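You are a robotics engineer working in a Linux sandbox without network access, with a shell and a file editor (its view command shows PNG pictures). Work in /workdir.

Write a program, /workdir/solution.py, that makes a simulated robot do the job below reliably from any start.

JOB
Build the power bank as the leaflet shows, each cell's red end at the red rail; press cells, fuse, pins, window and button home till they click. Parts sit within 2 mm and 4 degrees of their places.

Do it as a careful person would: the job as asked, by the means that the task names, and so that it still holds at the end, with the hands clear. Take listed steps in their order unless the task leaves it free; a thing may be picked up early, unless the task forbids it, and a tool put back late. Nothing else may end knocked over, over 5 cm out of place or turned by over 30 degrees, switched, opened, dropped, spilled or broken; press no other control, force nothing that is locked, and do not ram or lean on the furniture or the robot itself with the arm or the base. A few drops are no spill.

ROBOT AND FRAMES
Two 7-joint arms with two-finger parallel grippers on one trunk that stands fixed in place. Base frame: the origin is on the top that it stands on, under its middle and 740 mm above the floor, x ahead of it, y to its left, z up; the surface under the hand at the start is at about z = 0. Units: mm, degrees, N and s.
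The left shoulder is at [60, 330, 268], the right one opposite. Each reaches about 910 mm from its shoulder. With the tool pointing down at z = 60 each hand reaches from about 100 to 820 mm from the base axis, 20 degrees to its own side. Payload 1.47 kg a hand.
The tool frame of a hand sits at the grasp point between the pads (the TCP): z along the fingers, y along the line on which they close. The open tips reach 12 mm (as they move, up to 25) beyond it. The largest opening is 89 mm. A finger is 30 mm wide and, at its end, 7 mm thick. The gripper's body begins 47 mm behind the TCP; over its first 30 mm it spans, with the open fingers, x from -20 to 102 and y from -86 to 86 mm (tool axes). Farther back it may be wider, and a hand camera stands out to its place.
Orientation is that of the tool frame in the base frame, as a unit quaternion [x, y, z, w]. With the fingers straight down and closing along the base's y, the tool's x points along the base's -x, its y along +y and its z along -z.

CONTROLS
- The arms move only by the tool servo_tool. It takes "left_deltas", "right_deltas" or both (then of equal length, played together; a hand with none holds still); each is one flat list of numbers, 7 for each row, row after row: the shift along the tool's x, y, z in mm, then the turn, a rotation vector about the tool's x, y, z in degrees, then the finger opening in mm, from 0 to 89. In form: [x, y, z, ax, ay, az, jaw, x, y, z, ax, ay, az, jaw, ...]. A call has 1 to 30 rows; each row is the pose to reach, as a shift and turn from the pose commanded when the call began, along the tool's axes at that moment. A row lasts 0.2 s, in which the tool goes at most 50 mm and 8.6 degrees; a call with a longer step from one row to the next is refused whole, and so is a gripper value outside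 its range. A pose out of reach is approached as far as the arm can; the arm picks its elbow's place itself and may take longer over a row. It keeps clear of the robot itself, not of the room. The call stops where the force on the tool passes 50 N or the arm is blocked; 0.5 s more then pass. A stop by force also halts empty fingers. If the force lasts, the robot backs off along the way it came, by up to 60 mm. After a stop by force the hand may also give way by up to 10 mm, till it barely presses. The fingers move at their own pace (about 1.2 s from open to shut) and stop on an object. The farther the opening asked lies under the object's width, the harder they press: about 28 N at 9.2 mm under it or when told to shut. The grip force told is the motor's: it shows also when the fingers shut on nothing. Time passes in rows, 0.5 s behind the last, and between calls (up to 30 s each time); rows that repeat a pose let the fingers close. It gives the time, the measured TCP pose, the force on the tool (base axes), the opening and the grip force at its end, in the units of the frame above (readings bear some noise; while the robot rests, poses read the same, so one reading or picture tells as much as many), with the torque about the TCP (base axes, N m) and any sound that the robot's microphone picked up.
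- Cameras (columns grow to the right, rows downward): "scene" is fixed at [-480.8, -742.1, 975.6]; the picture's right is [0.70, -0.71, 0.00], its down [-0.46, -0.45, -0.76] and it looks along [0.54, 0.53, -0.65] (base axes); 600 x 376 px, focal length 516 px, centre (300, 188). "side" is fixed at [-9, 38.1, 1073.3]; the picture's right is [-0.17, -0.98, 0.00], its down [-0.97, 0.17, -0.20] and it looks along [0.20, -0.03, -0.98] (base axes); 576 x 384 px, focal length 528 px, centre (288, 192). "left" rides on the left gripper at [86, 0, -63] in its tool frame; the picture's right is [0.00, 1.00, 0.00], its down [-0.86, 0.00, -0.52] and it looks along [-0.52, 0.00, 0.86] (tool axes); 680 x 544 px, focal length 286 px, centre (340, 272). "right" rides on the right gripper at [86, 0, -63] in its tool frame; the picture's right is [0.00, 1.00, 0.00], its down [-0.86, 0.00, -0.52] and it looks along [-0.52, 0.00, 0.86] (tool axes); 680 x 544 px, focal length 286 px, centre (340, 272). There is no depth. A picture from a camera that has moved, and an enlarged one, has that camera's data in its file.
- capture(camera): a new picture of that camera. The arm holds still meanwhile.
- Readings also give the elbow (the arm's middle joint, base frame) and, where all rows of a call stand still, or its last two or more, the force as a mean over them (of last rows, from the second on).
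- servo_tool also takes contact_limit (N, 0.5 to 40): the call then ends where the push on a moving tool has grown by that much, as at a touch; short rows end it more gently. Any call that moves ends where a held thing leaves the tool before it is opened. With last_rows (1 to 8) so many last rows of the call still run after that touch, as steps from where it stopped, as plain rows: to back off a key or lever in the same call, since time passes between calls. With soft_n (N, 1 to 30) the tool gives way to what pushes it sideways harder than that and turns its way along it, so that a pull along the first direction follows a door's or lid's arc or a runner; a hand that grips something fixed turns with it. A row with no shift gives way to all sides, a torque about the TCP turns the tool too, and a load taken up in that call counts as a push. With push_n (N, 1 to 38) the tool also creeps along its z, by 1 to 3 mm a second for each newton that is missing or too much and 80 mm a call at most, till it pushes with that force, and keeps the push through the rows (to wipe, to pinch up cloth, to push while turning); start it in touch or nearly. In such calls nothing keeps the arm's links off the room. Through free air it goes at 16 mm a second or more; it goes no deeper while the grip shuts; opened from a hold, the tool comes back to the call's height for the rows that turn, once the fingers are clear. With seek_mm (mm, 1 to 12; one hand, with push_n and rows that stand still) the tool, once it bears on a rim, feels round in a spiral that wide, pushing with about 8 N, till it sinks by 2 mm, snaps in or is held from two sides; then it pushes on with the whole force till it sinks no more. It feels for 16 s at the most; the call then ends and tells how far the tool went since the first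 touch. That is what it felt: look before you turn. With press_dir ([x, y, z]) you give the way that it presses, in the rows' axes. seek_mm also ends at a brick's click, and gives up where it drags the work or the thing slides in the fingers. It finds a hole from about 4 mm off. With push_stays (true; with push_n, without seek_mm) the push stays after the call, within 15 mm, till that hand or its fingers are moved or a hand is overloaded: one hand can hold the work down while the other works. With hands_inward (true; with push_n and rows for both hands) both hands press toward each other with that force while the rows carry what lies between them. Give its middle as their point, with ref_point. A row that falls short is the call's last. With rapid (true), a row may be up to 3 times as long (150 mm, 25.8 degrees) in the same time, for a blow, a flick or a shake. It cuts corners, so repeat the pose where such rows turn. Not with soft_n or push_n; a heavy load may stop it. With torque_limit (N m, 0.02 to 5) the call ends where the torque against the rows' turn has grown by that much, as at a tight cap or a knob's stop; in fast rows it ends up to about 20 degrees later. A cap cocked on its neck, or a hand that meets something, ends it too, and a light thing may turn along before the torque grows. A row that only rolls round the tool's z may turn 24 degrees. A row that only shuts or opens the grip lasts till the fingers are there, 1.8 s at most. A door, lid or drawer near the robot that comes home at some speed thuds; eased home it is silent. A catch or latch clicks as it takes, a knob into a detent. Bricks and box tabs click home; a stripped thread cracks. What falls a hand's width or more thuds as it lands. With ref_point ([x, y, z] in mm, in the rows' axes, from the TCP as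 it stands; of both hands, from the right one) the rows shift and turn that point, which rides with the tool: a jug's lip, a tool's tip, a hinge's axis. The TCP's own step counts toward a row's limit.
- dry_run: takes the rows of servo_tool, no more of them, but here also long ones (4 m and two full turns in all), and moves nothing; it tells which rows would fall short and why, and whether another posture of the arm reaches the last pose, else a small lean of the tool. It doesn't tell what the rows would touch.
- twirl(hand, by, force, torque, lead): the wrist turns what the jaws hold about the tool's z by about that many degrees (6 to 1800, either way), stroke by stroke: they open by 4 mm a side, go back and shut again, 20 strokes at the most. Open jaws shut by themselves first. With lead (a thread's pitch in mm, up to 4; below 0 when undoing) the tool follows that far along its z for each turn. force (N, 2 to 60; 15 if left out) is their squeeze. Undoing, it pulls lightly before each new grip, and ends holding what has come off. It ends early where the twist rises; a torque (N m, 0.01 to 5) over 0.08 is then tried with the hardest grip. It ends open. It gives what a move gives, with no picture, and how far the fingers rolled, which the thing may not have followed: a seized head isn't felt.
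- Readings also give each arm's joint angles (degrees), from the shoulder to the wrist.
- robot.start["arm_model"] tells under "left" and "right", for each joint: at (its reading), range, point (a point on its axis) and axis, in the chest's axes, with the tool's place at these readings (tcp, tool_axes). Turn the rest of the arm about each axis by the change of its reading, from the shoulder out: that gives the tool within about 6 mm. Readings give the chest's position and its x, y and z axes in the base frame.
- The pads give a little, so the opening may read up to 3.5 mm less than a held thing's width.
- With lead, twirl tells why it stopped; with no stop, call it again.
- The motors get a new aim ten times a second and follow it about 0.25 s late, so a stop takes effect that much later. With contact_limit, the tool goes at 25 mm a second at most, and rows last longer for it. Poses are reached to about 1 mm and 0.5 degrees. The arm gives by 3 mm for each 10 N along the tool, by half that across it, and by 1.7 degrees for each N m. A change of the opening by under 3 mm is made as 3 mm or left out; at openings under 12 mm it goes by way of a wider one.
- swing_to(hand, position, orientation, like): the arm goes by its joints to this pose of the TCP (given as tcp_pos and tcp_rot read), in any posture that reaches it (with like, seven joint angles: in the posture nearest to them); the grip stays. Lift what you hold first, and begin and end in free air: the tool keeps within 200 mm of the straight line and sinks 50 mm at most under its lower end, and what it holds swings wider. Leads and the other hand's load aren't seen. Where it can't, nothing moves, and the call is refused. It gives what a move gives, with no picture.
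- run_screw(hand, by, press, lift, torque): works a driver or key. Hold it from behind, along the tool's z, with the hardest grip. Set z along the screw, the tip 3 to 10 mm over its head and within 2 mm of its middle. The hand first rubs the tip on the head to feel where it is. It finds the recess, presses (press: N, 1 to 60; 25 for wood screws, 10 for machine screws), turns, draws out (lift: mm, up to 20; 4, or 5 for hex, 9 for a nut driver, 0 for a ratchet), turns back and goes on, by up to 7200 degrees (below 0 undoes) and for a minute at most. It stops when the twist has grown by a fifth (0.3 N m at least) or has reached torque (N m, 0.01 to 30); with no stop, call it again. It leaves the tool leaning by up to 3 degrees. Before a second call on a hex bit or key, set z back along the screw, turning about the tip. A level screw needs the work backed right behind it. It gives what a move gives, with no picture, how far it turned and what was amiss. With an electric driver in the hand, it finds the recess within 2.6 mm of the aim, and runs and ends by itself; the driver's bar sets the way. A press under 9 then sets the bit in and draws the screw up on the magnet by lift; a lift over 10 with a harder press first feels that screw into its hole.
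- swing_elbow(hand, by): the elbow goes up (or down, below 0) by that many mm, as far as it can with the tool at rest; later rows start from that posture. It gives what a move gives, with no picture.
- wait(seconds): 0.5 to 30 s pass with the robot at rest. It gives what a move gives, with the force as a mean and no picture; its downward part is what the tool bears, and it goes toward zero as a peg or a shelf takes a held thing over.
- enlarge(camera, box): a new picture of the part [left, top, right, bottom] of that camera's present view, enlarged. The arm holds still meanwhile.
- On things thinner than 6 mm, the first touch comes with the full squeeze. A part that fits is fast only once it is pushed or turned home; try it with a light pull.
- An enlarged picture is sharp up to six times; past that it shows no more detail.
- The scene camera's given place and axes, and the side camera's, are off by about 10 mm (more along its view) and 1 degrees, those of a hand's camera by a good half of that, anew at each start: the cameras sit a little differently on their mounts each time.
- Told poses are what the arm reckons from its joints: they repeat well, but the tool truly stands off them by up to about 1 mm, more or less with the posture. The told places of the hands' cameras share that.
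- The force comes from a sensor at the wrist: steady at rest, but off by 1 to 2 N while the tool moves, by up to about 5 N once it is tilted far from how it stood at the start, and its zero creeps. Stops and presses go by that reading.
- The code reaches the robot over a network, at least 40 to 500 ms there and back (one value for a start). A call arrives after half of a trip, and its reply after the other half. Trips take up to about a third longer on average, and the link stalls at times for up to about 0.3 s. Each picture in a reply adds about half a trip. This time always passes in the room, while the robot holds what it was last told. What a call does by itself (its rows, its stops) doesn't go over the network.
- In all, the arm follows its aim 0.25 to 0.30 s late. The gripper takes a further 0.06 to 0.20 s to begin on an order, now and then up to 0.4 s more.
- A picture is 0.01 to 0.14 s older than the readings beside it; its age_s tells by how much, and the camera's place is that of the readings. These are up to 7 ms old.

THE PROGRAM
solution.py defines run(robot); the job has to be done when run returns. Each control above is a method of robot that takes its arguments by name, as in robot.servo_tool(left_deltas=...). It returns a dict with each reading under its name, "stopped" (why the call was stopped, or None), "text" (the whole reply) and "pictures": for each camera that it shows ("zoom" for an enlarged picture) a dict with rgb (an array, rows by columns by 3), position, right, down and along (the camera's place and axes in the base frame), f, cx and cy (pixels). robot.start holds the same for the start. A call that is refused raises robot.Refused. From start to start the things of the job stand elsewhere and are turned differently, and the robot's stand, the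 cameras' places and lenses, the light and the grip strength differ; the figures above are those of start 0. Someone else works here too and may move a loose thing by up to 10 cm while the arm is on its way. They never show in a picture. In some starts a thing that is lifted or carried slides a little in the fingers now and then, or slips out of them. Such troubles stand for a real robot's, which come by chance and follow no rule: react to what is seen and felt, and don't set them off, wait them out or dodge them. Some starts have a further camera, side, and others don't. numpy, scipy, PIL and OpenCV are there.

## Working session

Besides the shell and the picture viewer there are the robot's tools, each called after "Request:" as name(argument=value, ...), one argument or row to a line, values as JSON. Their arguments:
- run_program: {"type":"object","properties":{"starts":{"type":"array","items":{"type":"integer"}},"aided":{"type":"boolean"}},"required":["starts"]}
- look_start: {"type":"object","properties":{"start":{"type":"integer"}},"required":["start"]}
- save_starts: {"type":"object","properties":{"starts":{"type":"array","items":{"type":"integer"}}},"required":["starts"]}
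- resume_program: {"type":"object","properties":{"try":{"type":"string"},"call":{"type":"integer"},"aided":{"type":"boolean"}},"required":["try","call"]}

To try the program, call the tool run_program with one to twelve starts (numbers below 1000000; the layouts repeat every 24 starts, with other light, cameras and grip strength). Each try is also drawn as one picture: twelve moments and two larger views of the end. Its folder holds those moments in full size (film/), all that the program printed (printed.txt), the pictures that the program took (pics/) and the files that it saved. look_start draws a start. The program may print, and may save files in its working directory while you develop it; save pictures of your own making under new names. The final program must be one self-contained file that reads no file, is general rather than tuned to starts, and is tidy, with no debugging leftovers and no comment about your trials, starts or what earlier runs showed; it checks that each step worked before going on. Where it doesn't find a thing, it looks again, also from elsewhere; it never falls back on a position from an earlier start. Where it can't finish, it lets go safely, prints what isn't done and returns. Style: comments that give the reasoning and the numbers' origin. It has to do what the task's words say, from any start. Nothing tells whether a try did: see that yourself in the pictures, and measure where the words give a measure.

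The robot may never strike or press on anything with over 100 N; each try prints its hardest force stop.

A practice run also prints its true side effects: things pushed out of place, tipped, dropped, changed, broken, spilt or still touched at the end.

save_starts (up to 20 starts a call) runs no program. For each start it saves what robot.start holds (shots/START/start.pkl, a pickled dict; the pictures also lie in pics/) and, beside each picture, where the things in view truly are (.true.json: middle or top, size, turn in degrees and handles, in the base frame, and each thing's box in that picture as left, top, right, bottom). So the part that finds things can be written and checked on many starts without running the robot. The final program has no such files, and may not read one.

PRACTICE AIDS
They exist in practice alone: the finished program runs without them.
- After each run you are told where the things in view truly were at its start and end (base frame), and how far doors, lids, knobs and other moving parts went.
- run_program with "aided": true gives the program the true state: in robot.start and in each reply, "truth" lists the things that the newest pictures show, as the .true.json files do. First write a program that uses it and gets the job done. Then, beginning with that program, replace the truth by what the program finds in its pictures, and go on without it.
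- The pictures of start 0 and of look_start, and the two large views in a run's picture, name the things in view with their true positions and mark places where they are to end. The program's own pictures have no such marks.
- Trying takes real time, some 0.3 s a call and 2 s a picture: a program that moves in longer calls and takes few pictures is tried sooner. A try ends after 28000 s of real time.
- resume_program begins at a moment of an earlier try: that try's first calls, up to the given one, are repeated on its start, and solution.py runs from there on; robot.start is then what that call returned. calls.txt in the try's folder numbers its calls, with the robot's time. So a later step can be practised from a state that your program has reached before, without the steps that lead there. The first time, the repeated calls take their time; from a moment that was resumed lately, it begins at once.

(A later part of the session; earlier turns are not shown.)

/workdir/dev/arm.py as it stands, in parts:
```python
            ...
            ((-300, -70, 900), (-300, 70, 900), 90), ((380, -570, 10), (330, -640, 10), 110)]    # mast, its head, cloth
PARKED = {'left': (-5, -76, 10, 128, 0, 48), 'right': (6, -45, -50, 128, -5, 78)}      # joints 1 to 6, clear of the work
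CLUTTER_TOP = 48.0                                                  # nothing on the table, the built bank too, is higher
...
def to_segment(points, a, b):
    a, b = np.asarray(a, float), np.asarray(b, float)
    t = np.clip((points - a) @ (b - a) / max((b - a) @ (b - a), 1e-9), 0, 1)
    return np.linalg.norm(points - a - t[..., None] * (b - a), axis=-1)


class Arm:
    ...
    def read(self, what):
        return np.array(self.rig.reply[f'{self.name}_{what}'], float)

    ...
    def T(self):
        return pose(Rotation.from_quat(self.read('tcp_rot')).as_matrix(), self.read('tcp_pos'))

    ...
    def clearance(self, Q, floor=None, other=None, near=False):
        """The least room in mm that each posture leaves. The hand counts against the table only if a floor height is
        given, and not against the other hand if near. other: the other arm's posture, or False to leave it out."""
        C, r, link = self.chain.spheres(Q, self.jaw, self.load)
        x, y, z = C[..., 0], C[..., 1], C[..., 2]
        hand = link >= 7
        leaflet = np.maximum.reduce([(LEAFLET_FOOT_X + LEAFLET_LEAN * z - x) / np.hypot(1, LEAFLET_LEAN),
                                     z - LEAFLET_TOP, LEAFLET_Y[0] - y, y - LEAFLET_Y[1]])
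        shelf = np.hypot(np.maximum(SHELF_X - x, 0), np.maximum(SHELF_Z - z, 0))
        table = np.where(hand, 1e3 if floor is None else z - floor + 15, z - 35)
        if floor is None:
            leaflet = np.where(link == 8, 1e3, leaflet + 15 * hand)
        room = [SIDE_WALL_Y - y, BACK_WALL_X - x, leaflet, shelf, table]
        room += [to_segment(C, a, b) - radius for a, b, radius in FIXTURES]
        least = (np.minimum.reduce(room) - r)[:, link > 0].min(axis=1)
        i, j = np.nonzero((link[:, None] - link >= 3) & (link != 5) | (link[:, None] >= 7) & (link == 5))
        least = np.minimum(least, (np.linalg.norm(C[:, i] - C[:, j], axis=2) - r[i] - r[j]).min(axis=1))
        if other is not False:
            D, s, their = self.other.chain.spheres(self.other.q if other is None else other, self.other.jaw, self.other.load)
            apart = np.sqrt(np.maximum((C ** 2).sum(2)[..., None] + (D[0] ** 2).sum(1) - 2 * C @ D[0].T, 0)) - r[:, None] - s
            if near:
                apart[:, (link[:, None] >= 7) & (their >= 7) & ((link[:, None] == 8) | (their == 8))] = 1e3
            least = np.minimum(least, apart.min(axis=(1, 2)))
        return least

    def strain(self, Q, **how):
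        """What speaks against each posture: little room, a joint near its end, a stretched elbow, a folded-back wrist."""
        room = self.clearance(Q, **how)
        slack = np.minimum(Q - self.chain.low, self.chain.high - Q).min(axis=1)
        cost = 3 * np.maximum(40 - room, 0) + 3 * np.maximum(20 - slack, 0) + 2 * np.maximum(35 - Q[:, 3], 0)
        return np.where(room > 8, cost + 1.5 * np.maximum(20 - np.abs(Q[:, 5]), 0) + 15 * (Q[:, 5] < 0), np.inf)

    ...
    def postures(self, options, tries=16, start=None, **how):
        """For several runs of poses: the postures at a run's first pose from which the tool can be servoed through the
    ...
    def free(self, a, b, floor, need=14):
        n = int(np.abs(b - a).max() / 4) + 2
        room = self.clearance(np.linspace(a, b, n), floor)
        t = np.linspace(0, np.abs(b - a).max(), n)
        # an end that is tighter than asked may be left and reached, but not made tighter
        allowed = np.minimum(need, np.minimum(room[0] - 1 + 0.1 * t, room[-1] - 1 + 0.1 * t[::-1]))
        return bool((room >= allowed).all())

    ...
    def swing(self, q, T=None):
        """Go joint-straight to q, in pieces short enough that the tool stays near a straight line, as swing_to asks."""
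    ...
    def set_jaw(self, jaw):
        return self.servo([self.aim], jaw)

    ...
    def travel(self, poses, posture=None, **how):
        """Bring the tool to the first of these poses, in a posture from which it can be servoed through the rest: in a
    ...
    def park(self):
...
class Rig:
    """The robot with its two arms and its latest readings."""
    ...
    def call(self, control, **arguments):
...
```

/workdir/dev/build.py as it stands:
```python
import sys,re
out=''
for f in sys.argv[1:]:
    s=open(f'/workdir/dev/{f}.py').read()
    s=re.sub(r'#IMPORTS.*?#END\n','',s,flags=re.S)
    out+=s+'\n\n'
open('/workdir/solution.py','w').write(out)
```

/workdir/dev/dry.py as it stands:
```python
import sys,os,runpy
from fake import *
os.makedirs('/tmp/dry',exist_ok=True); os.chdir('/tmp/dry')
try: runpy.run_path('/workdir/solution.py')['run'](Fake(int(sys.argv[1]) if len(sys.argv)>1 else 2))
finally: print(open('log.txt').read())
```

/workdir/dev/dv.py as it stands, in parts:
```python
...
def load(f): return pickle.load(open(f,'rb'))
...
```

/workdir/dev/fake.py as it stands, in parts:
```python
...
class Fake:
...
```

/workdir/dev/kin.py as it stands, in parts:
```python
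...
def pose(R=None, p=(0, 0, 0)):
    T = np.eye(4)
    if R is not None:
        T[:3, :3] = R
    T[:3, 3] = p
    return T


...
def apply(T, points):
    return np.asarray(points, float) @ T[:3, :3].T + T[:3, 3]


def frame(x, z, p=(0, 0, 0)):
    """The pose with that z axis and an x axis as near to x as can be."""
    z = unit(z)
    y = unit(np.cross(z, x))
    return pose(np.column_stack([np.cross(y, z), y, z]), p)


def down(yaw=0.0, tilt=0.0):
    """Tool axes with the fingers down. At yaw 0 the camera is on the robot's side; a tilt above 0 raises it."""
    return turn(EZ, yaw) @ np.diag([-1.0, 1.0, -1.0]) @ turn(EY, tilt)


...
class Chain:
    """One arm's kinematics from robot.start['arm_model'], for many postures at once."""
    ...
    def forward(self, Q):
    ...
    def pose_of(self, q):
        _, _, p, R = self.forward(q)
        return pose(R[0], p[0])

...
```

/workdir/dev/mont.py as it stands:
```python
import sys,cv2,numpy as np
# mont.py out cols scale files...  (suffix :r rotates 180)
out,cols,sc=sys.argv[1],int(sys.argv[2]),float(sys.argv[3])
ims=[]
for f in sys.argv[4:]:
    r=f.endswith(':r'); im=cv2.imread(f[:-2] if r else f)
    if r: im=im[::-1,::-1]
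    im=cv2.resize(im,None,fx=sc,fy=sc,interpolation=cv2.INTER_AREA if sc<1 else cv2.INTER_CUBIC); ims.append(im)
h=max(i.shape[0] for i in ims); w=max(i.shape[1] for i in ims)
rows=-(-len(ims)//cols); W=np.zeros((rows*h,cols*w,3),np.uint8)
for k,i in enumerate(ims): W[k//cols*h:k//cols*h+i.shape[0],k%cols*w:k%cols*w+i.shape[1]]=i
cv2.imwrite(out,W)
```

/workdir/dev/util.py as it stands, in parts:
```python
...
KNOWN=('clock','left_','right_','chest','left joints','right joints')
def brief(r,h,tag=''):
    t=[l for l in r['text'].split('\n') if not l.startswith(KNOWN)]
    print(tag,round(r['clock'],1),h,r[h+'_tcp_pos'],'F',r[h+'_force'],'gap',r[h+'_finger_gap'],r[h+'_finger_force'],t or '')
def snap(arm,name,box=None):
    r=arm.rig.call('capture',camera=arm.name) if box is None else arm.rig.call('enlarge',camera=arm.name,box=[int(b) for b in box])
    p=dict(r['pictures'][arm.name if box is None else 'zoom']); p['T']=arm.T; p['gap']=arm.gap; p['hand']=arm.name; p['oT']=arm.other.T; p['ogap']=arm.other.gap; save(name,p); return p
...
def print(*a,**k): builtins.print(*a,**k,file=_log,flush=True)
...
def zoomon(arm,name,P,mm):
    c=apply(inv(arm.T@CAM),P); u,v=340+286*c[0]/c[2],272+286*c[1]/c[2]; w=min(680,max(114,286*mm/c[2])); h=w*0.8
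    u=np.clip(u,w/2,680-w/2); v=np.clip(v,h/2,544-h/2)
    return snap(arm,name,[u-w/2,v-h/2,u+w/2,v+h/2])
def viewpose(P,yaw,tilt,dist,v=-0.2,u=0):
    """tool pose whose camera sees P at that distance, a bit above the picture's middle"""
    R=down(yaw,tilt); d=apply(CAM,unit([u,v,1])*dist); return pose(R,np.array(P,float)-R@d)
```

Request:
run_program(
  starts=[2,5],
  aided=true,
)

```text
start 2: the program crashed; ended at 66 s after 40 calls; force stops 0; side effects: pressed on wally- with the arm or base; picture: runs/011_start2/film.png
truly, at the start (base frame, mm): power bank case middle [213.0, -70.0, 13.0], turned -90.0 degrees; socket board middle [193.0, 397.0, 8.0], turned -101.0 degrees; torch module middle [238.0, 350.0, 8.0], turned 31.0 degrees; cell pad middle [236.0, -306.0, 14.0], turned -89.0 degrees; cell pad middle [191.0, -307.0, 14.0], turned -89.0 degrees; power bank lid middle [318.0, -304.0, 18.0], turned -89.0 degrees; flat fuse middle [292.0, -56.0, 3.0], turned -19.0 degrees; round cell middle [335.0, 386.0, 9.0], turned 168.0 degrees; round cell middle [313.0, 239.0, 14.0], turned 90.0 degrees; round cell middle [313.0, 203.0, 14.0], turned -90.0 degrees; round cell middle [313.0, 167.0, 14.0], turned -90.0 degrees; round cell middle [313.0, 131.0, 14.0], turned 90.0 degrees; round cell middle [313.0, 95.0, 14.0], turned -90.0 degrees; corner pin middle [216.0, 305.0, 11.0], turned -89.0 degrees; corner pin middle [187.0, 275.0, 18.0], turned -125.0 degrees; corner pin middle [180.0, 295.0, 11.0], turned 131.0 degrees
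truly, at the end (base frame, mm): power bank case middle [213.0, -70.0, 13.0], turned -90.0 degrees; socket board middle [193.0, 397.0, 8.0], turned -101.0 degrees; torch module middle [238.0, 350.0, 8.0], turned 31.0 degrees; cell pad middle [236.0, -306.0, 14.0], turned -89.0 degrees; cell pad middle [191.0, -307.0, 14.0], turned -89.0 degrees; power bank lid middle [318.0, -304.0, 18.0], turned -89.0 degrees; flat fuse middle [292.0, -56.0, 3.0], turned -19.0 degrees; round cell middle [335.0, 386.0, 9.0], turned 168.0 degrees; round cell middle [313.0, 239.0, 14.0], turned 90.0 degrees; round cell middle [313.0, 203.0, 14.0], turned -90.0 degrees; round cell middle [313.0, 167.0, 14.0], turned -90.0 degrees; round cell middle [313.0, 131.0, 14.0], turned 90.0 degrees; round cell middle [313.0, 95.0, 14.0], turned -90.0 degrees; corner pin middle [216.0, 305.0, 11.0], turned -89.0 degrees; corner pin middle [187.0, 275.0, 18.0], turned -125.0 degrees; corner pin middle [180.0, 295.0, 11.0], turned 131.0 degrees
Traceback (most recent call last):
  File "solution.py", line 738, in run
    a.other.park(); print(a.other.q,rig.reply['clock'])
    ~~~~~~~~~~~~^^
  File "solution.py", line 682, in park
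    self.swing(via)
    ~~~~~~~~~~^^^^^
  File "solution.py", line 607, in swing
    raise Failed(f"the {self.name} arm was stopped: {reply['stopped']}")
<run_path>.Failed: the left arm was stopped: stopped (left hand): the arm was blocked (forearm on something outside); the commanded pose is now the measured one

start 5: the program crashed; ended at 52 s after 38 calls; force stops 0; side effects: none; picture: runs/011_start5/film.png
truly, at the start (base frame, mm): power bank case middle [192.0, -70.0, 13.0], turned -90.0 degrees; socket board middle [375.0, 376.0, 8.0], turned 36.0 degrees; torch module middle [243.0, 208.0, 12.0], turned -90.0 degrees; cell pad middle [228.0, -312.0, 14.0], turned -90.0 degrees; cell pad middle [183.0, -312.0, 14.0], turned -90.0 degrees; power bank lid middle [310.0, -312.0, 18.0], turned -90.0 degrees; flat fuse middle [243.0, 148.0, 15.0], turned -90.0 degrees; round cell middle [194.0, 423.0, 9.0], turned 151.0 degrees; round cell middle [356.0, 267.0, 13.0], turned -11.0 degrees; round cell middle [318.0, 201.0, 14.0], turned -90.0 degrees; round cell middle [318.0, 165.0, 14.0], turned -90.0 degrees; round cell middle [318.0, 129.0, 14.0], turned 90.0 degrees; round cell middle [318.0, 93.0, 14.0], turned -90.0 degrees; corner pin middle [332.0, 327.0, 7.0], turned -29.0 degrees; corner pin middle [202.0, 359.0, 7.0], turned -8.0 degrees; corner pin middle [287.0, 257.0, 11.0], turned -119.0 degrees
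truly, at the end (base frame, mm): power bank case middle [192.0, -70.0, 13.0], turned -90.0 degrees; socket board middle [375.0, 376.0, 8.0], turned 36.0 degrees; torch module middle [243.0, 208.0, 12.0], turned -90.0 degrees; cell pad middle [228.0, -312.0, 14.0], turned -90.0 degrees; cell pad middle [183.0, -312.0, 14.0], turned -90.0 degrees; power bank lid middle [310.0, -312.0, 18.0], turned -90.0 degrees; flat fuse middle [243.0, 148.0, 15.0], turned -90.0 degrees; round cell middle [194.0, 423.0, 9.0], turned 151.0 degrees; round cell middle [356.0, 267.0, 13.0], turned -11.0 degrees; round cell middle [318.0, 201.0, 14.0], turned -90.0 degrees; round cell middle [318.0, 165.0, 14.0], turned -90.0 degrees; round cell middle [318.0, 129.0, 14.0], turned 90.0 degrees; round cell middle [318.0, 93.0, 14.0], turned -90.0 degrees; corner pin middle [332.0, 327.0, 7.0], turned -29.0 degrees; corner pin middle [202.0, 359.0, 7.0], turned -8.0 degrees; corner pin middle [287.0, 257.0, 11.0], turned -119.0 degrees
Traceback (most recent call last):
  File "solution.py", line 738, in run
    a.other.park(); print(a.other.q,rig.reply['clock'])
    ~~~~~~~~~~~~^^
  File "solution.py", line 682, in park
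    self.swing(via)
    ~~~~~~~~~~^^^^^
  File "solution.py", line 607, in swing
    raise Failed(f"the {self.name} arm was stopped: {reply['stopped']}")
<run_path>.Failed: the left arm was stopped: stopped (left hand): the arm was blocked (forearm on something outside); the commanded pose is now the measured one
```

```bash
cd /workdir; for s in 2 5; do cat runs/011_start$s/log.txt; grep -n swing runs/011_start$s/calls.txt | cut -c1-330 | tail -6; done
```

```text
parked 5.7 right [305.4, -570.8, 329.2] F [-0.2, -0.2, -0.2] gap 88.8 0.1 
[   6.3  -45.2  -50.   128.    -5.2   78.1 -137.9]
[   6.3  -45.2  -50.   128.    -5.2   78.1 -137.9] 5.7
[   6.6  -49.8   20.1  142.2   -0.7   48.6 -154.9]
(250, 330) [22.41 22.98 23.53] [23 23 18] [ -6.89 -47.89  12.05 160.27   4.15  75.8  149.24]
[ -8.4 -48.3  13.4 160.4   5.1  75.8 148. ] 23.1
(250, 130) [12.5  13.3  13.39] [21 19 19] [  7.11 -31.47  37.88 145.75  16.09  70.53 152.33]
[  8.5 -30.8  36.9 145.7  15.2  70.3 153.3] 28.0
(220, -60) [12.36 14.57 14.98] [12 11  9] [  9.55 -38.41  73.77 139.94  15.97  49.    70.5 ]
[ 31.7 -17.2  53.9 140.  -14.6  48.8  94. ] 35.1
SWING OFF left [ -5. -76.  10. 128.   0.  48. 150.] [ 19.7  30.   -1.8   3.9  39.3 -21.3 -37.6]
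4:4 9.9 s swing_to
11:11 23.1 s swing_to
37:37 58.6 s swing_to
38:38 60.6 s swing_to
39:39 62.1 s swing_to
40:40 65.5 s swing_to
parked 4.6 right [304.2, -571.8, 330.1] F [1.6, -1.3, 0.3] gap 88.8 0.2 
[   5.9  -45.3  -50.1  128.1   -4.9   77.9 -139.1]
[   5.9  -45.3  -50.1  128.1   -4.9   77.9 -139.1] 4.6
[  -2.7  -52.8   26.2  142.1    9.4   49.2 -162.3]
(250, 330) [21.12 21.95 22.31] [18 23 23] [  1.02 -51.95  36.78 161.51   5.44  74.85 111.21]
[ -2.3 -54.1  39.8 161.4   8.3  75.3 108.2] 17.0
(250, 130) [7.86 8.16 9.13] [19 17 19] [ -0.78 -41.77  48.12 147.6   23.04  71.45 118.33]
[ -0.9 -41.5  48.4 147.4  22.8  71.6 118.6] 20.0
(220, -60) [11.39 12.32 13.63] [12 11 12] [  9.57 -38.46  73.73 139.94  15.99  49.06  70.47]
[ 14.7 -30.   69.8 140.2   4.   47.8  79.6] 24.4
SWING OFF left [ -2. -74.  22. 130.  -5.  45. 134.] [  49.9   46.4    3.3  -31.7  119.2 -125.5 -134.4]
SWING OFF left [ 21. -52.  18. 113.  57. -16.  75.] [ 19.4  13.5   3.9 -12.3  37.  -30.9 -51.1]
2:2 4.6 s swing_to
3:3 6.2 s swing_to
10:10 17.0 s swing_to
36:36 45.2 s swing_to
37:37 49.6 s swing_to
38:38 52.4 s swing_to
```

```bash
cd /workdir; cat > dev/x1.py <<'EOF'
def run(robot):
    rig=Rig(robot); L,R=rig.left,rig.right
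    L.travel([pose(down(0,0),(350,300,300))])
    R.park(); home=np.array([10,-40,-10,135,0,60,0.]); R.swing(home)
    def test(q,back=True):
        q=np.array(q,float); T=R.chain.pose_of(q)
        try: r=rig.call('swing_to',hand='right',position=T[:3,3].tolist(),orientation=Rotation.from_matrix(T[:3,:3]).as_quat().tolist(),like=q.tolist())
        except Failed as e: print(q,'REFUSED',str(e)[:200]); return
        d=R.q-q; t=[l for l in r['text'].split('\n') if not l.startswith(KNOWN)]
        print(q.round().astype(int),T[:3,3].round(),'off',d.round().astype(int) if np.abs(d).max()>7 else round(np.abs(d).max()),t or '')
    for j2 in (-50,-60,-70,-80,-90):
        test((-5,j2,10,128,0,48,0)); test(home)
    for q in [(-5,-76,10,128,0,48,150),home,(-5,-76,10,128,0,80,0),home,(-5,-76,10,150,0,48,0),home,(-5,-60,10,100,0,90,0),home,(-5,-76,-30,128,0,48,0),home,(-5,-30,10,90,0,48,0),home]: test(q)
    rng=np.random.default_rng(0); n=0
    for q in R.known[rng.permutation(len(R.known))]:
        q=q.copy(); q[6]=rng.uniform(-160,160)
        if R.strain(q[None],floor=90)[0]<60 and R.free(R.q,q,70):
            _,_,p,_=R.chain.forward(np.linspace(R.q,q,20))
            if to_segment(p,p[0],p[-1]).max()<120 and p[:,2].min()>min(p[0,2],p[-1,2])-30: test(q); n+=1
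        if n==40: break
EOF
python3 dev/build.py kin vis arm util x1
```

```text
(no output)
```

Request:
run_program(
  starts=[2],
)

```text
start 2: the program ran to its end; ended at 200 s after 66 calls; force stops 5, the hardest at 81 N; side effects: none; picture: runs/012_start2/film.png
truly, at the start (base frame, mm): power bank case middle [213.0, -70.0, 13.0], turned -90.0 degrees; socket board middle [193.0, 397.0, 8.0], turned -101.0 degrees; torch module middle [238.0, 350.0, 8.0], turned 31.0 degrees; cell pad middle [236.0, -306.0, 14.0], turned -89.0 degrees; cell pad middle [191.0, -307.0, 14.0], turned -89.0 degrees; power bank lid middle [318.0, -304.0, 18.0], turned -89.0 degrees; flat fuse middle [292.0, -56.0, 3.0], turned -19.0 degrees; round cell middle [335.0, 386.0, 9.0], turned 168.0 degrees; round cell middle [313.0, 239.0, 14.0], turned 90.0 degrees; round cell middle [313.0, 203.0, 14.0], turned -90.0 degrees; round cell middle [313.0, 167.0, 14.0], turned -90.0 degrees; round cell middle [313.0, 131.0, 14.0], turned 90.0 degrees; round cell middle [313.0, 95.0, 14.0], turned -90.0 degrees; corner pin middle [216.0, 305.0, 11.0], turned -89.0 degrees; corner pin middle [187.0, 275.0, 18.0], turned -125.0 degrees; corner pin middle [180.0, 295.0, 11.0], turned 131.0 degrees
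truly, at the end (base frame, mm): power bank case middle [213.0, -70.0, 13.0], turned -90.0 degrees; socket board middle [193.0, 397.0, 8.0], turned -101.0 degrees; torch module middle [238.0, 350.0, 8.0], turned 31.0 degrees; cell pad middle [236.0, -306.0, 14.0], turned -89.0 degrees; cell pad middle [191.0, -307.0, 14.0], turned -89.0 degrees; power bank lid middle [318.0, -304.0, 18.0], turned -89.0 degrees; flat fuse middle [292.0, -56.0, 3.0], turned -19.0 degrees; round cell middle [335.0, 386.0, 9.0], turned 168.0 degrees; round cell middle [313.0, 239.0, 14.0], turned 90.0 degrees; round cell middle [313.0, 203.0, 14.0], turned -90.0 degrees; round cell middle [313.0, 167.0, 14.0], turned -90.0 degrees; round cell middle [313.0, 131.0, 14.0], turned 90.0 degrees; round cell middle [313.0, 95.0, 14.0], turned -90.0 degrees; corner pin middle [216.0, 305.0, 11.0], turned -89.0 degrees; corner pin middle [187.0, 275.0, 18.0], turned -125.0 degrees; corner pin middle [180.0, 295.0, 11.0], turned 131.0 degrees
```

```bash
cd /workdir; cut -c1-260 runs/012_start2/log.txt | grep -v '^\[ 10 -40 -10 135   0  60   0\].*off [0-9] $' | awk '{ if ($0 ~ /off [0-7] $/ && NR>24) n++; else print } END {print n, "others ok"}'
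```

```text
[ -5 -50  10 128   0  48   0] [ 434. -282.  555.] off 2 
[ -5 -60  10 128   0  48   0] [ 378. -277.  614.] off [ 26   2  -9  -1 -28   5  21] 
[ 10 -40 -10 135   0  60   0] [ 434. -327.  379.] off [  8 -14   9  -5 -22  -7  17] ['stops so far: 1, the hardest at 50 N', 'stopped (right hand): the force on the tool passed its limit at 50 N (the readings are from after the stop); the commanded pose is now
[ -5 -70  10 128   0  48   0] [ 314. -272.  663.] off [ 20   3  -4  -1 -25   4  19] ['stops so far: 1, the hardest at 50 N']
[ 10 -40 -10 135   0  60   0] [ 434. -327.  379.] off [  3 -15   9  -4 -14  -5  11] ['stops so far: 2, the hardest at 50 N', 'stopped (right hand): the force on the tool passed its limit at 50 N (the readings are from after the stop); the commanded pose is now
[ -5 -80  10 128   0  48   0] [ 242. -265.  700.] off [ 63  12   1  -5 -63  32  44] ['stops so far: 2, the hardest at 50 N']
[ 10 -40 -10 135   0  60   0] [ 434. -327.  379.] off 0 ['stops so far: 2, the hardest at 50 N']
[ -5 -90  10 128   0  48   0] [ 164. -258.  724.] off [ 124   39    7   -7 -100   86   50] ['stops so far: 2, the hardest at 50 N']
[ 10 -40 -10 135   0  60   0] [ 434. -327.  379.] off 1 ['stops so far: 2, the hardest at 50 N']
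[ -5 -76  10 128   0  48 150] [ 271. -268.  687.] off [  35   33  -14   13   38  -42 -157] ['stops so far: 3, the hardest at 50 N', 'stopped (right hand): the arm was blocked (hand on something outside); the commanded pose is now the measured one']
[ 10 -40 -10 135   0  60   0] [ 434. -327.  379.] off 0 ['stops so far: 3, the hardest at 50 N']
[ -5 -76  10 128   0  80   0] [ 248. -290.  549.] off [  40   36    1  -26  148 -167 -144] ['stops so far: 3, the hardest at 50 N']
[ 10 -40 -10 135   0  60   0] [ 434. -327.  379.] off [  9  -6   5   2  65 -56 -92] ['stops so far: 4, the hardest at 81 N', 'stopped (right hand): the force on the tool passed its limit at 81 N (the readings are from after the stop); the commanded pose is now
[ -5 -76  10 150   0  48   0] [ 348. -305.  488.] off 0 ['stops so far: 4, the hardest at 81 N']
[ 10 -40 -10 135   0  60   0] [ 434. -327.  379.] off 0 ['stops so far: 4, the hardest at 81 N']
[ -5 -60  10 100   0  90   0] [ 234. -269.  666.] off [ 22  12 -10  18 -10 -14   9] ['stops so far: 5, the hardest at 81 N', 'stopped (right hand): the force on the tool passed its limit at 50 N (the readings are from after the stop); the commanded pose is now
[ 10 -40 -10 135   0  60   0] [ 434. -327.  379.] off 1 ['stops so far: 5, the hardest at 81 N']
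[ -5 -76 -30 128   0  48   0] [ 231. -577.  634.] off [-42  21   7  -4  50  18 -36] ['stops so far: 5, the hardest at 81 N']
[ 10 -40 -10 135   0  60   0] [ 434. -327.  379.] off 1 ['stops so far: 5, the hardest at 81 N']
[ -5 -30  10  90   0  48   0] [ 475. -259.  778.] off [ 10  -6 -13  28   0   8  -1] ['stops so far: 6, the hardest at 81 N', 'stopped (right hand): the force on the tool passed its limit at 50 N (the readings are from after the stop); the commanded pose is now
[ 10 -40 -10 135   0  60   0] [ 434. -327.  379.] off 1 ['stops so far: 6, the hardest at 81 N']
[122   2 -70 124  17  90 104] [198. -42. 189.] off [-12  -1  12   0  -1   0   1] ['stops so far: 6, the hardest at 81 N']
[ -7 -29  33 157  18  29 145] [ 417. -189.  175.] off 1 ['stops so far: 6, the hardest at 81 N']
[ 92  -9 -61 121 -38  98 -53] [ 411. -300.  258.] off 4 ['stops so far: 6, the hardest at 81 N']
[ 44 -20  21 127  20  68  47] [174.  62. 294.] off 1 ['stops so far: 6, the hardest at 81 N']
[  6 -59  47 143  40  93  88] [130. -60. 239.] off 1 ['stops so far: 6, the hardest at 81 N']
[-50 -26  44 120  40  90 135] [ 426. -200.  320.] off 2 ['stops so far: 6, the hardest at 81 N']
[-23   5   6 105  23 112 130] [ 400. -329.  297.] off 7 ['stops so far: 6, the hardest at 81 N']
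[  9 -19  34 141  -2  56 137] [ 350. -106.  182.] off 1 ['stops so far: 6, the hardest at 81 N']
[ -11  -50   47  146   -4   79 -145] [ 306. -246.  266.] off 4 ['stops so far: 6, the hardest at 81 N']
[  60 -101  -30  135  -33  122 -134] [ 220. -442.  329.] off [-29  18  -6   3   9 -16 -26] ['stops so far: 6, the hardest at 81 N']
[  -3  -51   47  128   39   91 -112] [179.  -2. 311.] off 4 ['stops so far: 6, the hardest at 81 N']
[101 -63 -42 142  -3 112 142] [ 123. -219.  300.] off 7 ['stops so far: 6, the hardest at 81 N']
[ 81 -78 -51 165 -85 100  17] [ 378. -339.  188.] off 3 ['stops so far: 6, the hardest at 81 N']
[ 79 -78 -64 162 -66  77   0] [ 338. -246.  137.] off 4 ['stops so far: 6, the hardest at 81 N']
[ 72 -25  -8 132   4  81 118] [178. -39. 275.] off 4 ['stops so far: 6, the hardest at 81 N']
[ 18 -52  11 159  49  45  67] [335. -97. 308.] off 0 ['stops so far: 6, the hardest at 81 N']
[-81 -45   9 148  25 101 -47] [ 206. -452.  264.] off 4 ['stops so far: 6, the hardest at 81 N']
[ 23  -7  24 125 -15 101  38] [ 288. -186.  239.] off 1 ['stops so far: 6, the hardest at 81 N']
[ 73 -47 -54 149 -40  86   5] [ 316. -315.  165.] off 3 ['stops so far: 6, the hardest at 81 N']
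[ 62 -26   4 130  12  70 -10] [174.  26. 313.] off 1 ['stops so far: 6, the hardest at 81 N']
[ 48 -78  37 161  19  55  54] [134. -43. 310.] off 0 ['stops so far: 6, the hardest at 81 N']
[ 31 -20  36 144   5  74 100] [176. -90. 158.] off 1 ['stops so far: 6, the hardest at 81 N']
[ -3  31  71  98 -46  62  73] [438. 145. 263.] off 3 ['stops so far: 6, the hardest at 81 N']
[ -2 -64   5 170  22  49  37] [ 346. -280.  237.] off 0 ['stops so far: 6, the hardest at 81 N']
[ 165  -32 -102  116  -48   51  103] [388. 113. 183.] off 1 ['stops so far: 6, the hardest at 81 N']
[104 -65 -70 155 -52  59   7] [296. -97. 146.] off 4 ['stops so far: 6, the hardest at 81 N']
[-50   9  94 109 -28  85 -32] [ 447. -117.  280.] off 1 ['stops so far: 6, the hardest at 81 N']
[ -6  59  72 103  -7  67 -84] [252. 142. 144.] off 1 ['stops so far: 6, the hardest at 81 N']
[-52  76 104 131 -45 109 123] [ 290. -178.  152.] off 1 ['stops so far: 6, the hardest at 81 N']
[ -9  59 100 112 -42 102 132] [220.  22. 201.] off 3 ['stops so far: 6, the hardest at 81 N']
[-46  31 104 122 -46  48  78] [416.  67. 270.] off 1 ['stops so far: 6, the hardest at 81 N']
[-21  41 132 132 -50  97 101] [134.   9. 279.] off 1 ['stops so far: 6, the hardest at 81 N']
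[   5   86  111   91  -37  123 -159] [199.  36. 255.] off 2 ['stops so far: 6, the hardest at 81 N']
[-35 -64  64 129  16  68  62] [ 391. -124.  322.] off 2 ['stops so far: 6, the hardest at 81 N']
[-47  13  15 119  21  93  68] [ 377. -414.  164.] off 2 ['stops so far: 6, the hardest at 81 N']
[-93 -46  -3 148  26 109 114] [ 158. -463.  294.] off 1 ['stops so far: 6, the hardest at 81 N']
[-36  -5   7 110  17 114  29] [ 347. -400.  323.] off 1 ['stops so far: 6, the hardest at 81 N']
[114 -45 -31 132 -20 116   1] [ 168. -179.  320.] off 5 ['stops so far: 6, the hardest at 81 N']
[ -49   16   94  107   -7  122 -100] [ 280. -178.  311.] off 2 ['stops so far: 6, the hardest at 81 N']
[-81  15 157 136 -20  72 158] [195. -22. 193.] off 7 ['stops so far: 6, the hardest at 81 N']
 others ok
```

```bash
cd /workdir/dev; python3 - <<'EOF'
from fake import *
import re
ch=Chain(Fake(2).start,'right'); rows=[]
for l in open('../runs/012_start2/log.txt'):
    if 'stopped (' in l and 'blocked' not in l: continue
    b=re.findall(r'\[([-\d\. ]+)\]',l); q=np.array(b[0].split(),float); m=re.search(r'off (\d+)',l); off=int(m.group(1)) if m else np.abs(np.array(b[2].split(),float)).max()
    P,A,p,R=ch.forward(q); P=P[0]-P[0,1]; W=P[5]
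    J=np.vstack([np.cross(A[0],p[0]-P-(60,-330,268)).T/1000,A[0].T]); 
    rows.append((off,np.hypot(*W[:2]),*W,*P[3],*q))
rows=np.unique(np.array(rows).round(),axis=0)[::-1]
np.set_printoptions(formatter={'float':lambda v:'%5d'%v}); print('off rad W(xyz) elbow(xyz) q'); print(rows[:24]); print(rows[np.argsort(rows[:,1])][:16]); print(rows[np.argsort(rows[:,5])][:16])
EOF
```

```text
off rad W(xyz) elbow(xyz) q
[[  167    82   -45    68   388  -270    33   121    -5   -76    10   128     0    80     0]
 [  157    82   -45    68   388  -270    33   121    -5   -76    10   128     0    48   150]
 [  124   157  -137    77   365  -291    35    52    -5   -90    10   128     0    48     0]
 [   63   101   -72    71   384  -278    33   102    -5   -80    10   128     0    48     0]
 [   50   195   -77  -179   346  -275    -2   115    -5   -76   -30   128     0    48     0]
 [   29   238    71  -227   277  -125  -270   -11    60  -101   -30   135   -33   122  -134]
 [   28    87    64    59   387  -226    29   191    -5   -60    10   128     0    48     0]
 [   25    65    -4    65   392  -256    32   149    -5   -70    10   128     0    48     0]
 [   12   382   231   304   161    27    50   292   122     2   -70   124    17    90   104]
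 [    7   426   407  -127   243    74   -25   287   -23     5     6   105    23   112   130]
 [    7   313    89   299   180    25   -26   296   -81    15   157   136   -20    72   158]
 [    7   222   204    87   247    81  -232   168   101   -63   -42   142    -3   112   142]
 [    5   227   115   195   303    96  -149   239   114   -45   -31   132   -20   116     1]
 [    4   372   332   168   210    47   -19   293    92    -9   -61   121   -38    98   -53]
 [    4   275   131   242   260   -17   -75   288    72   -25    -8   132     4    81   118]
 [    4   275    62   268   286  -203    49   212    -3   -51    47   128    39    91  -112]
 [    4   253   238    85    89   110  -238   140   104   -65   -70   155   -52    59     7]
 [    4   245   136   203   195  -190    76   216   -11   -50    47   146    -4    79  -145]
 [    4   211   210   -11    98    -7  -286    83    79   -78   -64   162   -66    77     0]
 [    4   185    74  -169   240   -19   170   244   -81   -45     9   148    25   101   -47]
 [    3   471   298   365   209   168    41   242    -3    31    71    98   -46    62    73]
 [    3   427   227   362   181   252    13   159    -9    59   100   112   -42   102   132]
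 [    3   255   255    16   154   -16  -197   222    73   -47   -54   149   -40    86     5]
 [    3   174   173    19   129    -3  -283    93    81   -78   -51   165   -85   100    17]]
[[    0    62    39    47   286  -270    33   121    -5   -76    10   150     0    48     0]
 [   25    65    -4    65   392  -256    32   149    -5   -70    10   128     0    48     0]
 [  157    82   -45    68   388  -270    33   121    -5   -76    10   128     0    48   150]
 [  167    82   -45    68   388  -270    33   121    -5   -76    10   128     0    80     0]
 [   28    87    64    59   387  -226    29   191    -5   -60    10   128     0    48     0]
 [   63   101   -72    71   384  -278    33   102    -5   -80    10   128     0    48     0]
 [    0   111   110    13   155  -240    13   176    -2   -64     5   170    22    49    37]
 [    2   140   130    53   371  -190    26   228    -5   -50    10   128     0    48     0]
 [    0   150   -76   129   184  -209  -185   102    48   -78    37   161    19    55    54]
 [    0   156   127    91   192  -193   -52   221    18   -52    11   159    49    45    67]
 [  124   157  -137    77   365  -291    35    52    -5   -90    10   128     0    48     0]
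 [    3   174   173    19   129    -3  -283    93    81   -78   -51   165   -85   100    17]
 [    1   177   -25  -175   246     6   174   241   -93   -46    -3   148    26   109   114]
 [    4   185    74  -169   240   -19   170   244   -81   -45     9   148    25   101   -47]
 [   50   195   -77  -179   346  -275    -2   115    -5   -76   -30   128     0    48     0]
 [    1   205   203   -26   302  -145   -35   258    10   -40   -10   135     0    60     0]]
[[  124   157  -137    77   365  -291    35    52    -5   -90    10   128     0    48     0]
 [   63   101   -72    71   384  -278    33   102    -5   -80    10   128     0    48     0]
 [   50   195   -77  -179   346  -275    -2   115    -5   -76   -30   128     0    48     0]
 [  157    82   -45    68   388  -270    33   121    -5   -76    10   128     0    48   150]
 [  167    82   -45    68   388  -270    33   121    -5   -76    10   128     0    80     0]
 [    0    62    39    47   286  -270    33   121    -5   -76    10   150     0    48     0]
 [   25    65    -4    65   392  -256    32   149    -5   -70    10   128     0    48     0]
 [    0   111   110    13   155  -240    13   176    -2   -64     5   170    22    49    37]
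 [    1   241    31   239   221  -235    14   182     6   -59    47   143    40    93    88]
 [   28    87    64    59   387  -226    29   191    -5   -60    10   128     0    48     0]
 [    0   150   -76   129   184  -209  -185   102    48   -78    37   161    19    55    54]
 [    4   275    62   268   286  -203    49   212    -3   -51    47   128    39    91  -112]
 [    0   156   127    91   192  -193   -52   221    18   -52    11   159    49    45    67]
 [    2   140   130    53   371  -190    26   228    -5   -50    10   128     0    48     0]
 [    4   245   136   203   195  -190    76   216   -11   -50    47   146    -4    79  -145]
 [    2   335   146   301   205  -180   184   149   -35   -64    64   129    16    68    62]]
```

```bash
cd /workdir/dev; python3 - <<'EOF'
s=open('arm.py').read()
s=s.replace("'left': (-5, -76, 10, 128, 0, 48)","'left': (0, -68, 8, 158, 0, 15)")
s=s.replace('''        if other is not False:
            D,''','''        # swing_to strays from a posture whose upper arm leans far back under an open elbow, so those count as tight
        Q = np.atleast_2d(Q)
        least = np.minimum(least, 14 + 3 * np.maximum(Q[:, 1] + 58, Q[:, 3] - 146))
        if other is not False:
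            D,''')
open('arm.py','w').write(s)
EOF
cat > x1.py <<'EOF'
def run(robot):
    rig=Rig(robot); L,R=rig.left,rig.right
    C=np.array([200,-90,5.])
    for a in (L,R):
        a.other.park(); print(a.other.q,a.other.T[:3,3],rig.reply['clock'])
        a.travel([pose(down(0,-40),(400,a.chain.side*170,400))]); print(a.q)
        snap(a,f'{a.name}_f89'); snap(a,f'{a.name}_f89a',[40,300,310,516]); snap(a,f'{a.name}_f89b',[370,300,640,516])
        a.set_jaw(20); snap(a,f'{a.name}_f20',[205,290,475,506]); a.set_jaw(89)
        spots=[(250,330),(250,130),(220,-60)] if a is L else [(220,-60),(250,-300)]
        for k,xy in enumerate(spots):
            opts=[[viewpose((*xy,0),yaw,t,270,v=-0.15)] for yaw in range(0,360,30) for t in (25,10)]
            c,run_,Q=a.postures(opts,tries=12,floor=60)
            a.travel(opts[run_[0]]); print(a.q,rig.reply['clock'])
            snap(a,f'{a.name}_s{k}')
            for i,(u,v) in enumerate([(0,0),(340,0),(0,272),(340,272)]): snap(a,f'{a.name}_s{k}_{i}',[u,v,u+340,v+272])
        for k,(yaw,t,d) in enumerate([(0,15,200),(90,-10,260),(180,0,200),(-90,10,300)]):
            try: a.travel([viewpose(C,yaw,t,d)]); zoomon(a,f'{a.name}_case{k}',C,300)
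            except Failed as e: print('FAIL',a.name,k,e)
    # the left hand's fingers, seen by the right camera
    R.park(); L.set_jaw(20); G=frame((1,0,0),(0,-1,-.3),(280,60,200)); L.travel([G]); P=apply(G,(0,0,0))
    for k,(yaw,t,d) in enumerate([(20,10,260),(60,-10,200),(90,-30,200),(140,-20,220),(20,-40,220)]):
        try: R.travel([viewpose(P,yaw,t,d)]); zoomon(R,f'hand{k}',P,110); zoomon(R,f'handw{k}',apply(G,(0,0,-50)),330)
        except Failed as e: print('FAIL hand',k,e)
    brief(rig.reply,'left')
EOF
python3 build.py kin vis arm util x1; python3 dry.py | tail -8
```

```text
[ 14.41 -29.    31.45 145.97  12.25  69.5  156.  ] 21.799999999999994
[ 45.79 -15.21  25.36 140.9   -0.19  45.25  40.94] 26.199999999999978
[  0. -68.   8. 158.   0.  15. 150.] [407.25 280.25 510.41] 46.60000000000005
[  12.93  -48.25   15.94  142.19   -7.3    48.92 -149.39]
[  25.72  -23.34   24.35  143.82   18.47   65.72 -141.1 ] 53.000000000000085
[   0.64  -21.36   -8.82  145.65    6.46   78.69 -159.5 ] 55.000000000000114
 111.8 left [280.  60. 200.] F [0.0, 0.0, 0.0] gap 20.0 0.0 ['']
```

Request:
run_program(
  starts=[2,5],
)

```text
start 2: the program crashed; ended at 62 s after 38 calls; force stops 0; side effects: none; picture: runs/013_start2/film.png
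truly, at the start (base frame, mm): power bank case middle [213.0, -70.0, 13.0], turned -90.0 degrees; socket board middle [193.0, 397.0, 8.0], turned -101.0 degrees; torch module middle [238.0, 350.0, 8.0], turned 31.0 degrees; cell pad middle [236.0, -306.0, 14.0], turned -89.0 degrees; cell pad middle [191.0, -307.0, 14.0], turned -89.0 degrees; power bank lid middle [318.0, -304.0, 18.0], turned -89.0 degrees; flat fuse middle [292.0, -56.0, 3.0], turned -19.0 degrees; round cell middle [335.0, 386.0, 9.0], turned 168.0 degrees; round cell middle [313.0, 239.0, 14.0], turned 90.0 degrees; round cell middle [313.0, 203.0, 14.0], turned -90.0 degrees; round cell middle [313.0, 167.0, 14.0], turned -90.0 degrees; round cell middle [313.0, 131.0, 14.0], turned 90.0 degrees; round cell middle [313.0, 95.0, 14.0], turned -90.0 degrees; corner pin middle [216.0, 305.0, 11.0], turned -89.0 degrees; corner pin middle [187.0, 275.0, 18.0], turned -125.0 degrees; corner pin middle [180.0, 295.0, 11.0], turned 131.0 degrees
truly, at the end (base frame, mm): power bank case middle [213.0, -70.0, 13.0], turned -90.0 degrees; socket board middle [193.0, 397.0, 8.0], turned -101.0 degrees; torch module middle [238.0, 350.0, 8.0], turned 31.0 degrees; cell pad middle [236.0, -306.0, 14.0], turned -89.0 degrees; cell pad middle [191.0, -307.0, 14.0], turned -89.0 degrees; power bank lid middle [318.0, -304.0, 18.0], turned -89.0 degrees; flat fuse middle [292.0, -56.0, 3.0], turned -19.0 degrees; round cell middle [335.0, 386.0, 9.0], turned 168.0 degrees; round cell middle [313.0, 239.0, 14.0], turned 90.0 degrees; round cell middle [313.0, 203.0, 14.0], turned -90.0 degrees; round cell middle [313.0, 167.0, 14.0], turned -90.0 degrees; round cell middle [313.0, 131.0, 14.0], turned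 90.0 degrees; round cell middle [313.0, 95.0, 14.0], turned -90.0 degrees; corner pin middle [216.0, 305.0, 11.0], turned -89.0 degrees; corner pin middle [187.0, 275.0, 18.0], turned -125.0 degrees; corner pin middle [180.0, 295.0, 11.0], turned 131.0 degrees
Traceback (most recent call last):
  File "solution.py", line 739, in run
    a.other.park(); print(a.other.q,a.other.T[:3,3],rig.reply['clock'])
    ~~~~~~~~~~~~^^
  File "solution.py", line 685, in park
    self.swing(via)
    ~~~~~~~~~~^^^^^
  File "solution.py", line 610, in swing
    raise Failed(f"the {self.name} arm was stopped: {reply['stopped']}")
<run_path>.Failed: the left arm was stopped: stopped (left hand): the arm was blocked; the commanded pose is now the measured one

start 5: the program crashed; ended at 52 s after 39 calls; force stops 0; side effects: none; picture: runs/013_start5/film.png
truly, at the start (base frame, mm): power bank case middle [192.0, -70.0, 13.0], turned -90.0 degrees; socket board middle [375.0, 376.0, 8.0], turned 36.0 degrees; torch module middle [243.0, 208.0, 12.0], turned -90.0 degrees; cell pad middle [228.0, -312.0, 14.0], turned -90.0 degrees; cell pad middle [183.0, -312.0, 14.0], turned -90.0 degrees; power bank lid middle [310.0, -312.0, 18.0], turned -90.0 degrees; flat fuse middle [243.0, 148.0, 15.0], turned -90.0 degrees; round cell middle [194.0, 423.0, 9.0], turned 151.0 degrees; round cell middle [356.0, 267.0, 13.0], turned -11.0 degrees; round cell middle [318.0, 201.0, 14.0], turned -90.0 degrees; round cell middle [318.0, 165.0, 14.0], turned -90.0 degrees; round cell middle [318.0, 129.0, 14.0], turned 90.0 degrees; round cell middle [318.0, 93.0, 14.0], turned -90.0 degrees; corner pin middle [332.0, 327.0, 7.0], turned -29.0 degrees; corner pin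 middle [202.0, 359.0, 7.0], turned -8.0 degrees; corner pin middle [287.0, 257.0, 11.0], turned -119.0 degrees
truly, at the end (base frame, mm): power bank case middle [192.0, -70.0, 13.0], turned -90.0 degrees; socket board middle [375.0, 376.0, 8.0], turned 36.0 degrees; torch module middle [243.0, 208.0, 12.0], turned -90.0 degrees; cell pad middle [228.0, -312.0, 14.0], turned -90.0 degrees; cell pad middle [183.0, -312.0, 14.0], turned -90.0 degrees; power bank lid middle [310.0, -312.0, 18.0], turned -90.0 degrees; flat fuse middle [243.0, 148.0, 15.0], turned -90.0 degrees; round cell middle [194.0, 423.0, 9.0], turned 151.0 degrees; round cell middle [356.0, 267.0, 13.0], turned -11.0 degrees; round cell middle [318.0, 201.0, 14.0], turned -90.0 degrees; round cell middle [318.0, 165.0, 14.0], turned -90.0 degrees; round cell middle [318.0, 129.0, 14.0], turned 90.0 degrees; round cell middle [318.0, 93.0, 14.0], turned -90.0 degrees; corner pin middle [332.0, 327.0, 7.0], turned -29.0 degrees; corner pin middle [202.0, 359.0, 7.0], turned -8.0 degrees; corner pin middle [287.0, 257.0, 11.0], turned -119.0 degrees
Traceback (most recent call last):
  File "solution.py", line 739, in run
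    a.other.park(); print(a.other.q,a.other.T[:3,3],rig.reply['clock'])
    ~~~~~~~~~~~~^^
  File "solution.py", line 685, in park
    self.swing(via)
    ~~~~~~~~~~^^^^^
  File "solution.py", line 610, in swing
    raise Failed(f"the {self.name} arm was stopped: {reply['stopped']}")
<run_path>.Failed: the left arm was stopped: stopped (left hand): the arm was blocked (forearm on something outside); the commanded pose is now the measured one
```

```bash
cd /workdir; for s in 2 5; do tail -3 runs/013_start$s/log.txt; tail -5 runs/013_start$s/calls.txt | cut -c1-200; done; python3 dev/mont.py /tmp/a.png 3 1 runs/013_start2/film/{09,10,11}*.png runs/013_start5/film/{09,10,11}*.png || ls runs/013_start2/film; cd dev; python3 - <<'EOF'
from fake import *
rig=Rig(Fake(2)); a=rig.left; rig.right.park()
for s in (2,5):
    p=pickle.load(open(f'../runs/013_start{s}/left_case3.pkl','rb')); print(p['T'][:3,3])
EOF
```

```text
[ 11.3 -30.3  34.2 146.   14.1  69.9 154.2] 27.5
[ 34.3 -16.2  51.5 140.  -16.4  49.1  95.5] 34.5
SWING OFF left [  0. -68.   8. 158.   0.  15. 150.] [ 37.4  36.4   2.  -18.1  49.5 -52.9 -66. ]
34 51.7 s enlarge
35 55.4 s servo_tool
36 55.7 s enlarge
37 58.8 s swing_to
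38 61.8 s swing_to
[ 11.1 -29.8  34.4 145.7  13.9  70.1 154.5] 21.8
[ 33.1 -16.7  52.7 140.1 -15.7  48.8  94.7] 27.1
SWING OFF left [  0. -68.   8. 158.   0.  15. 150.] [ 17.5  23.2  -2.9 -21.9  76.7 -24.9 -75.4]
35 45.0 s servo_tool
36 45.1 s enlarge
37 47.4 s swing_to
38 50.1 s swing_to
39 52.2 s swing_to
[ 199.8 -112.9  223.8]
[ 200.6 -113.5  223.4]
```

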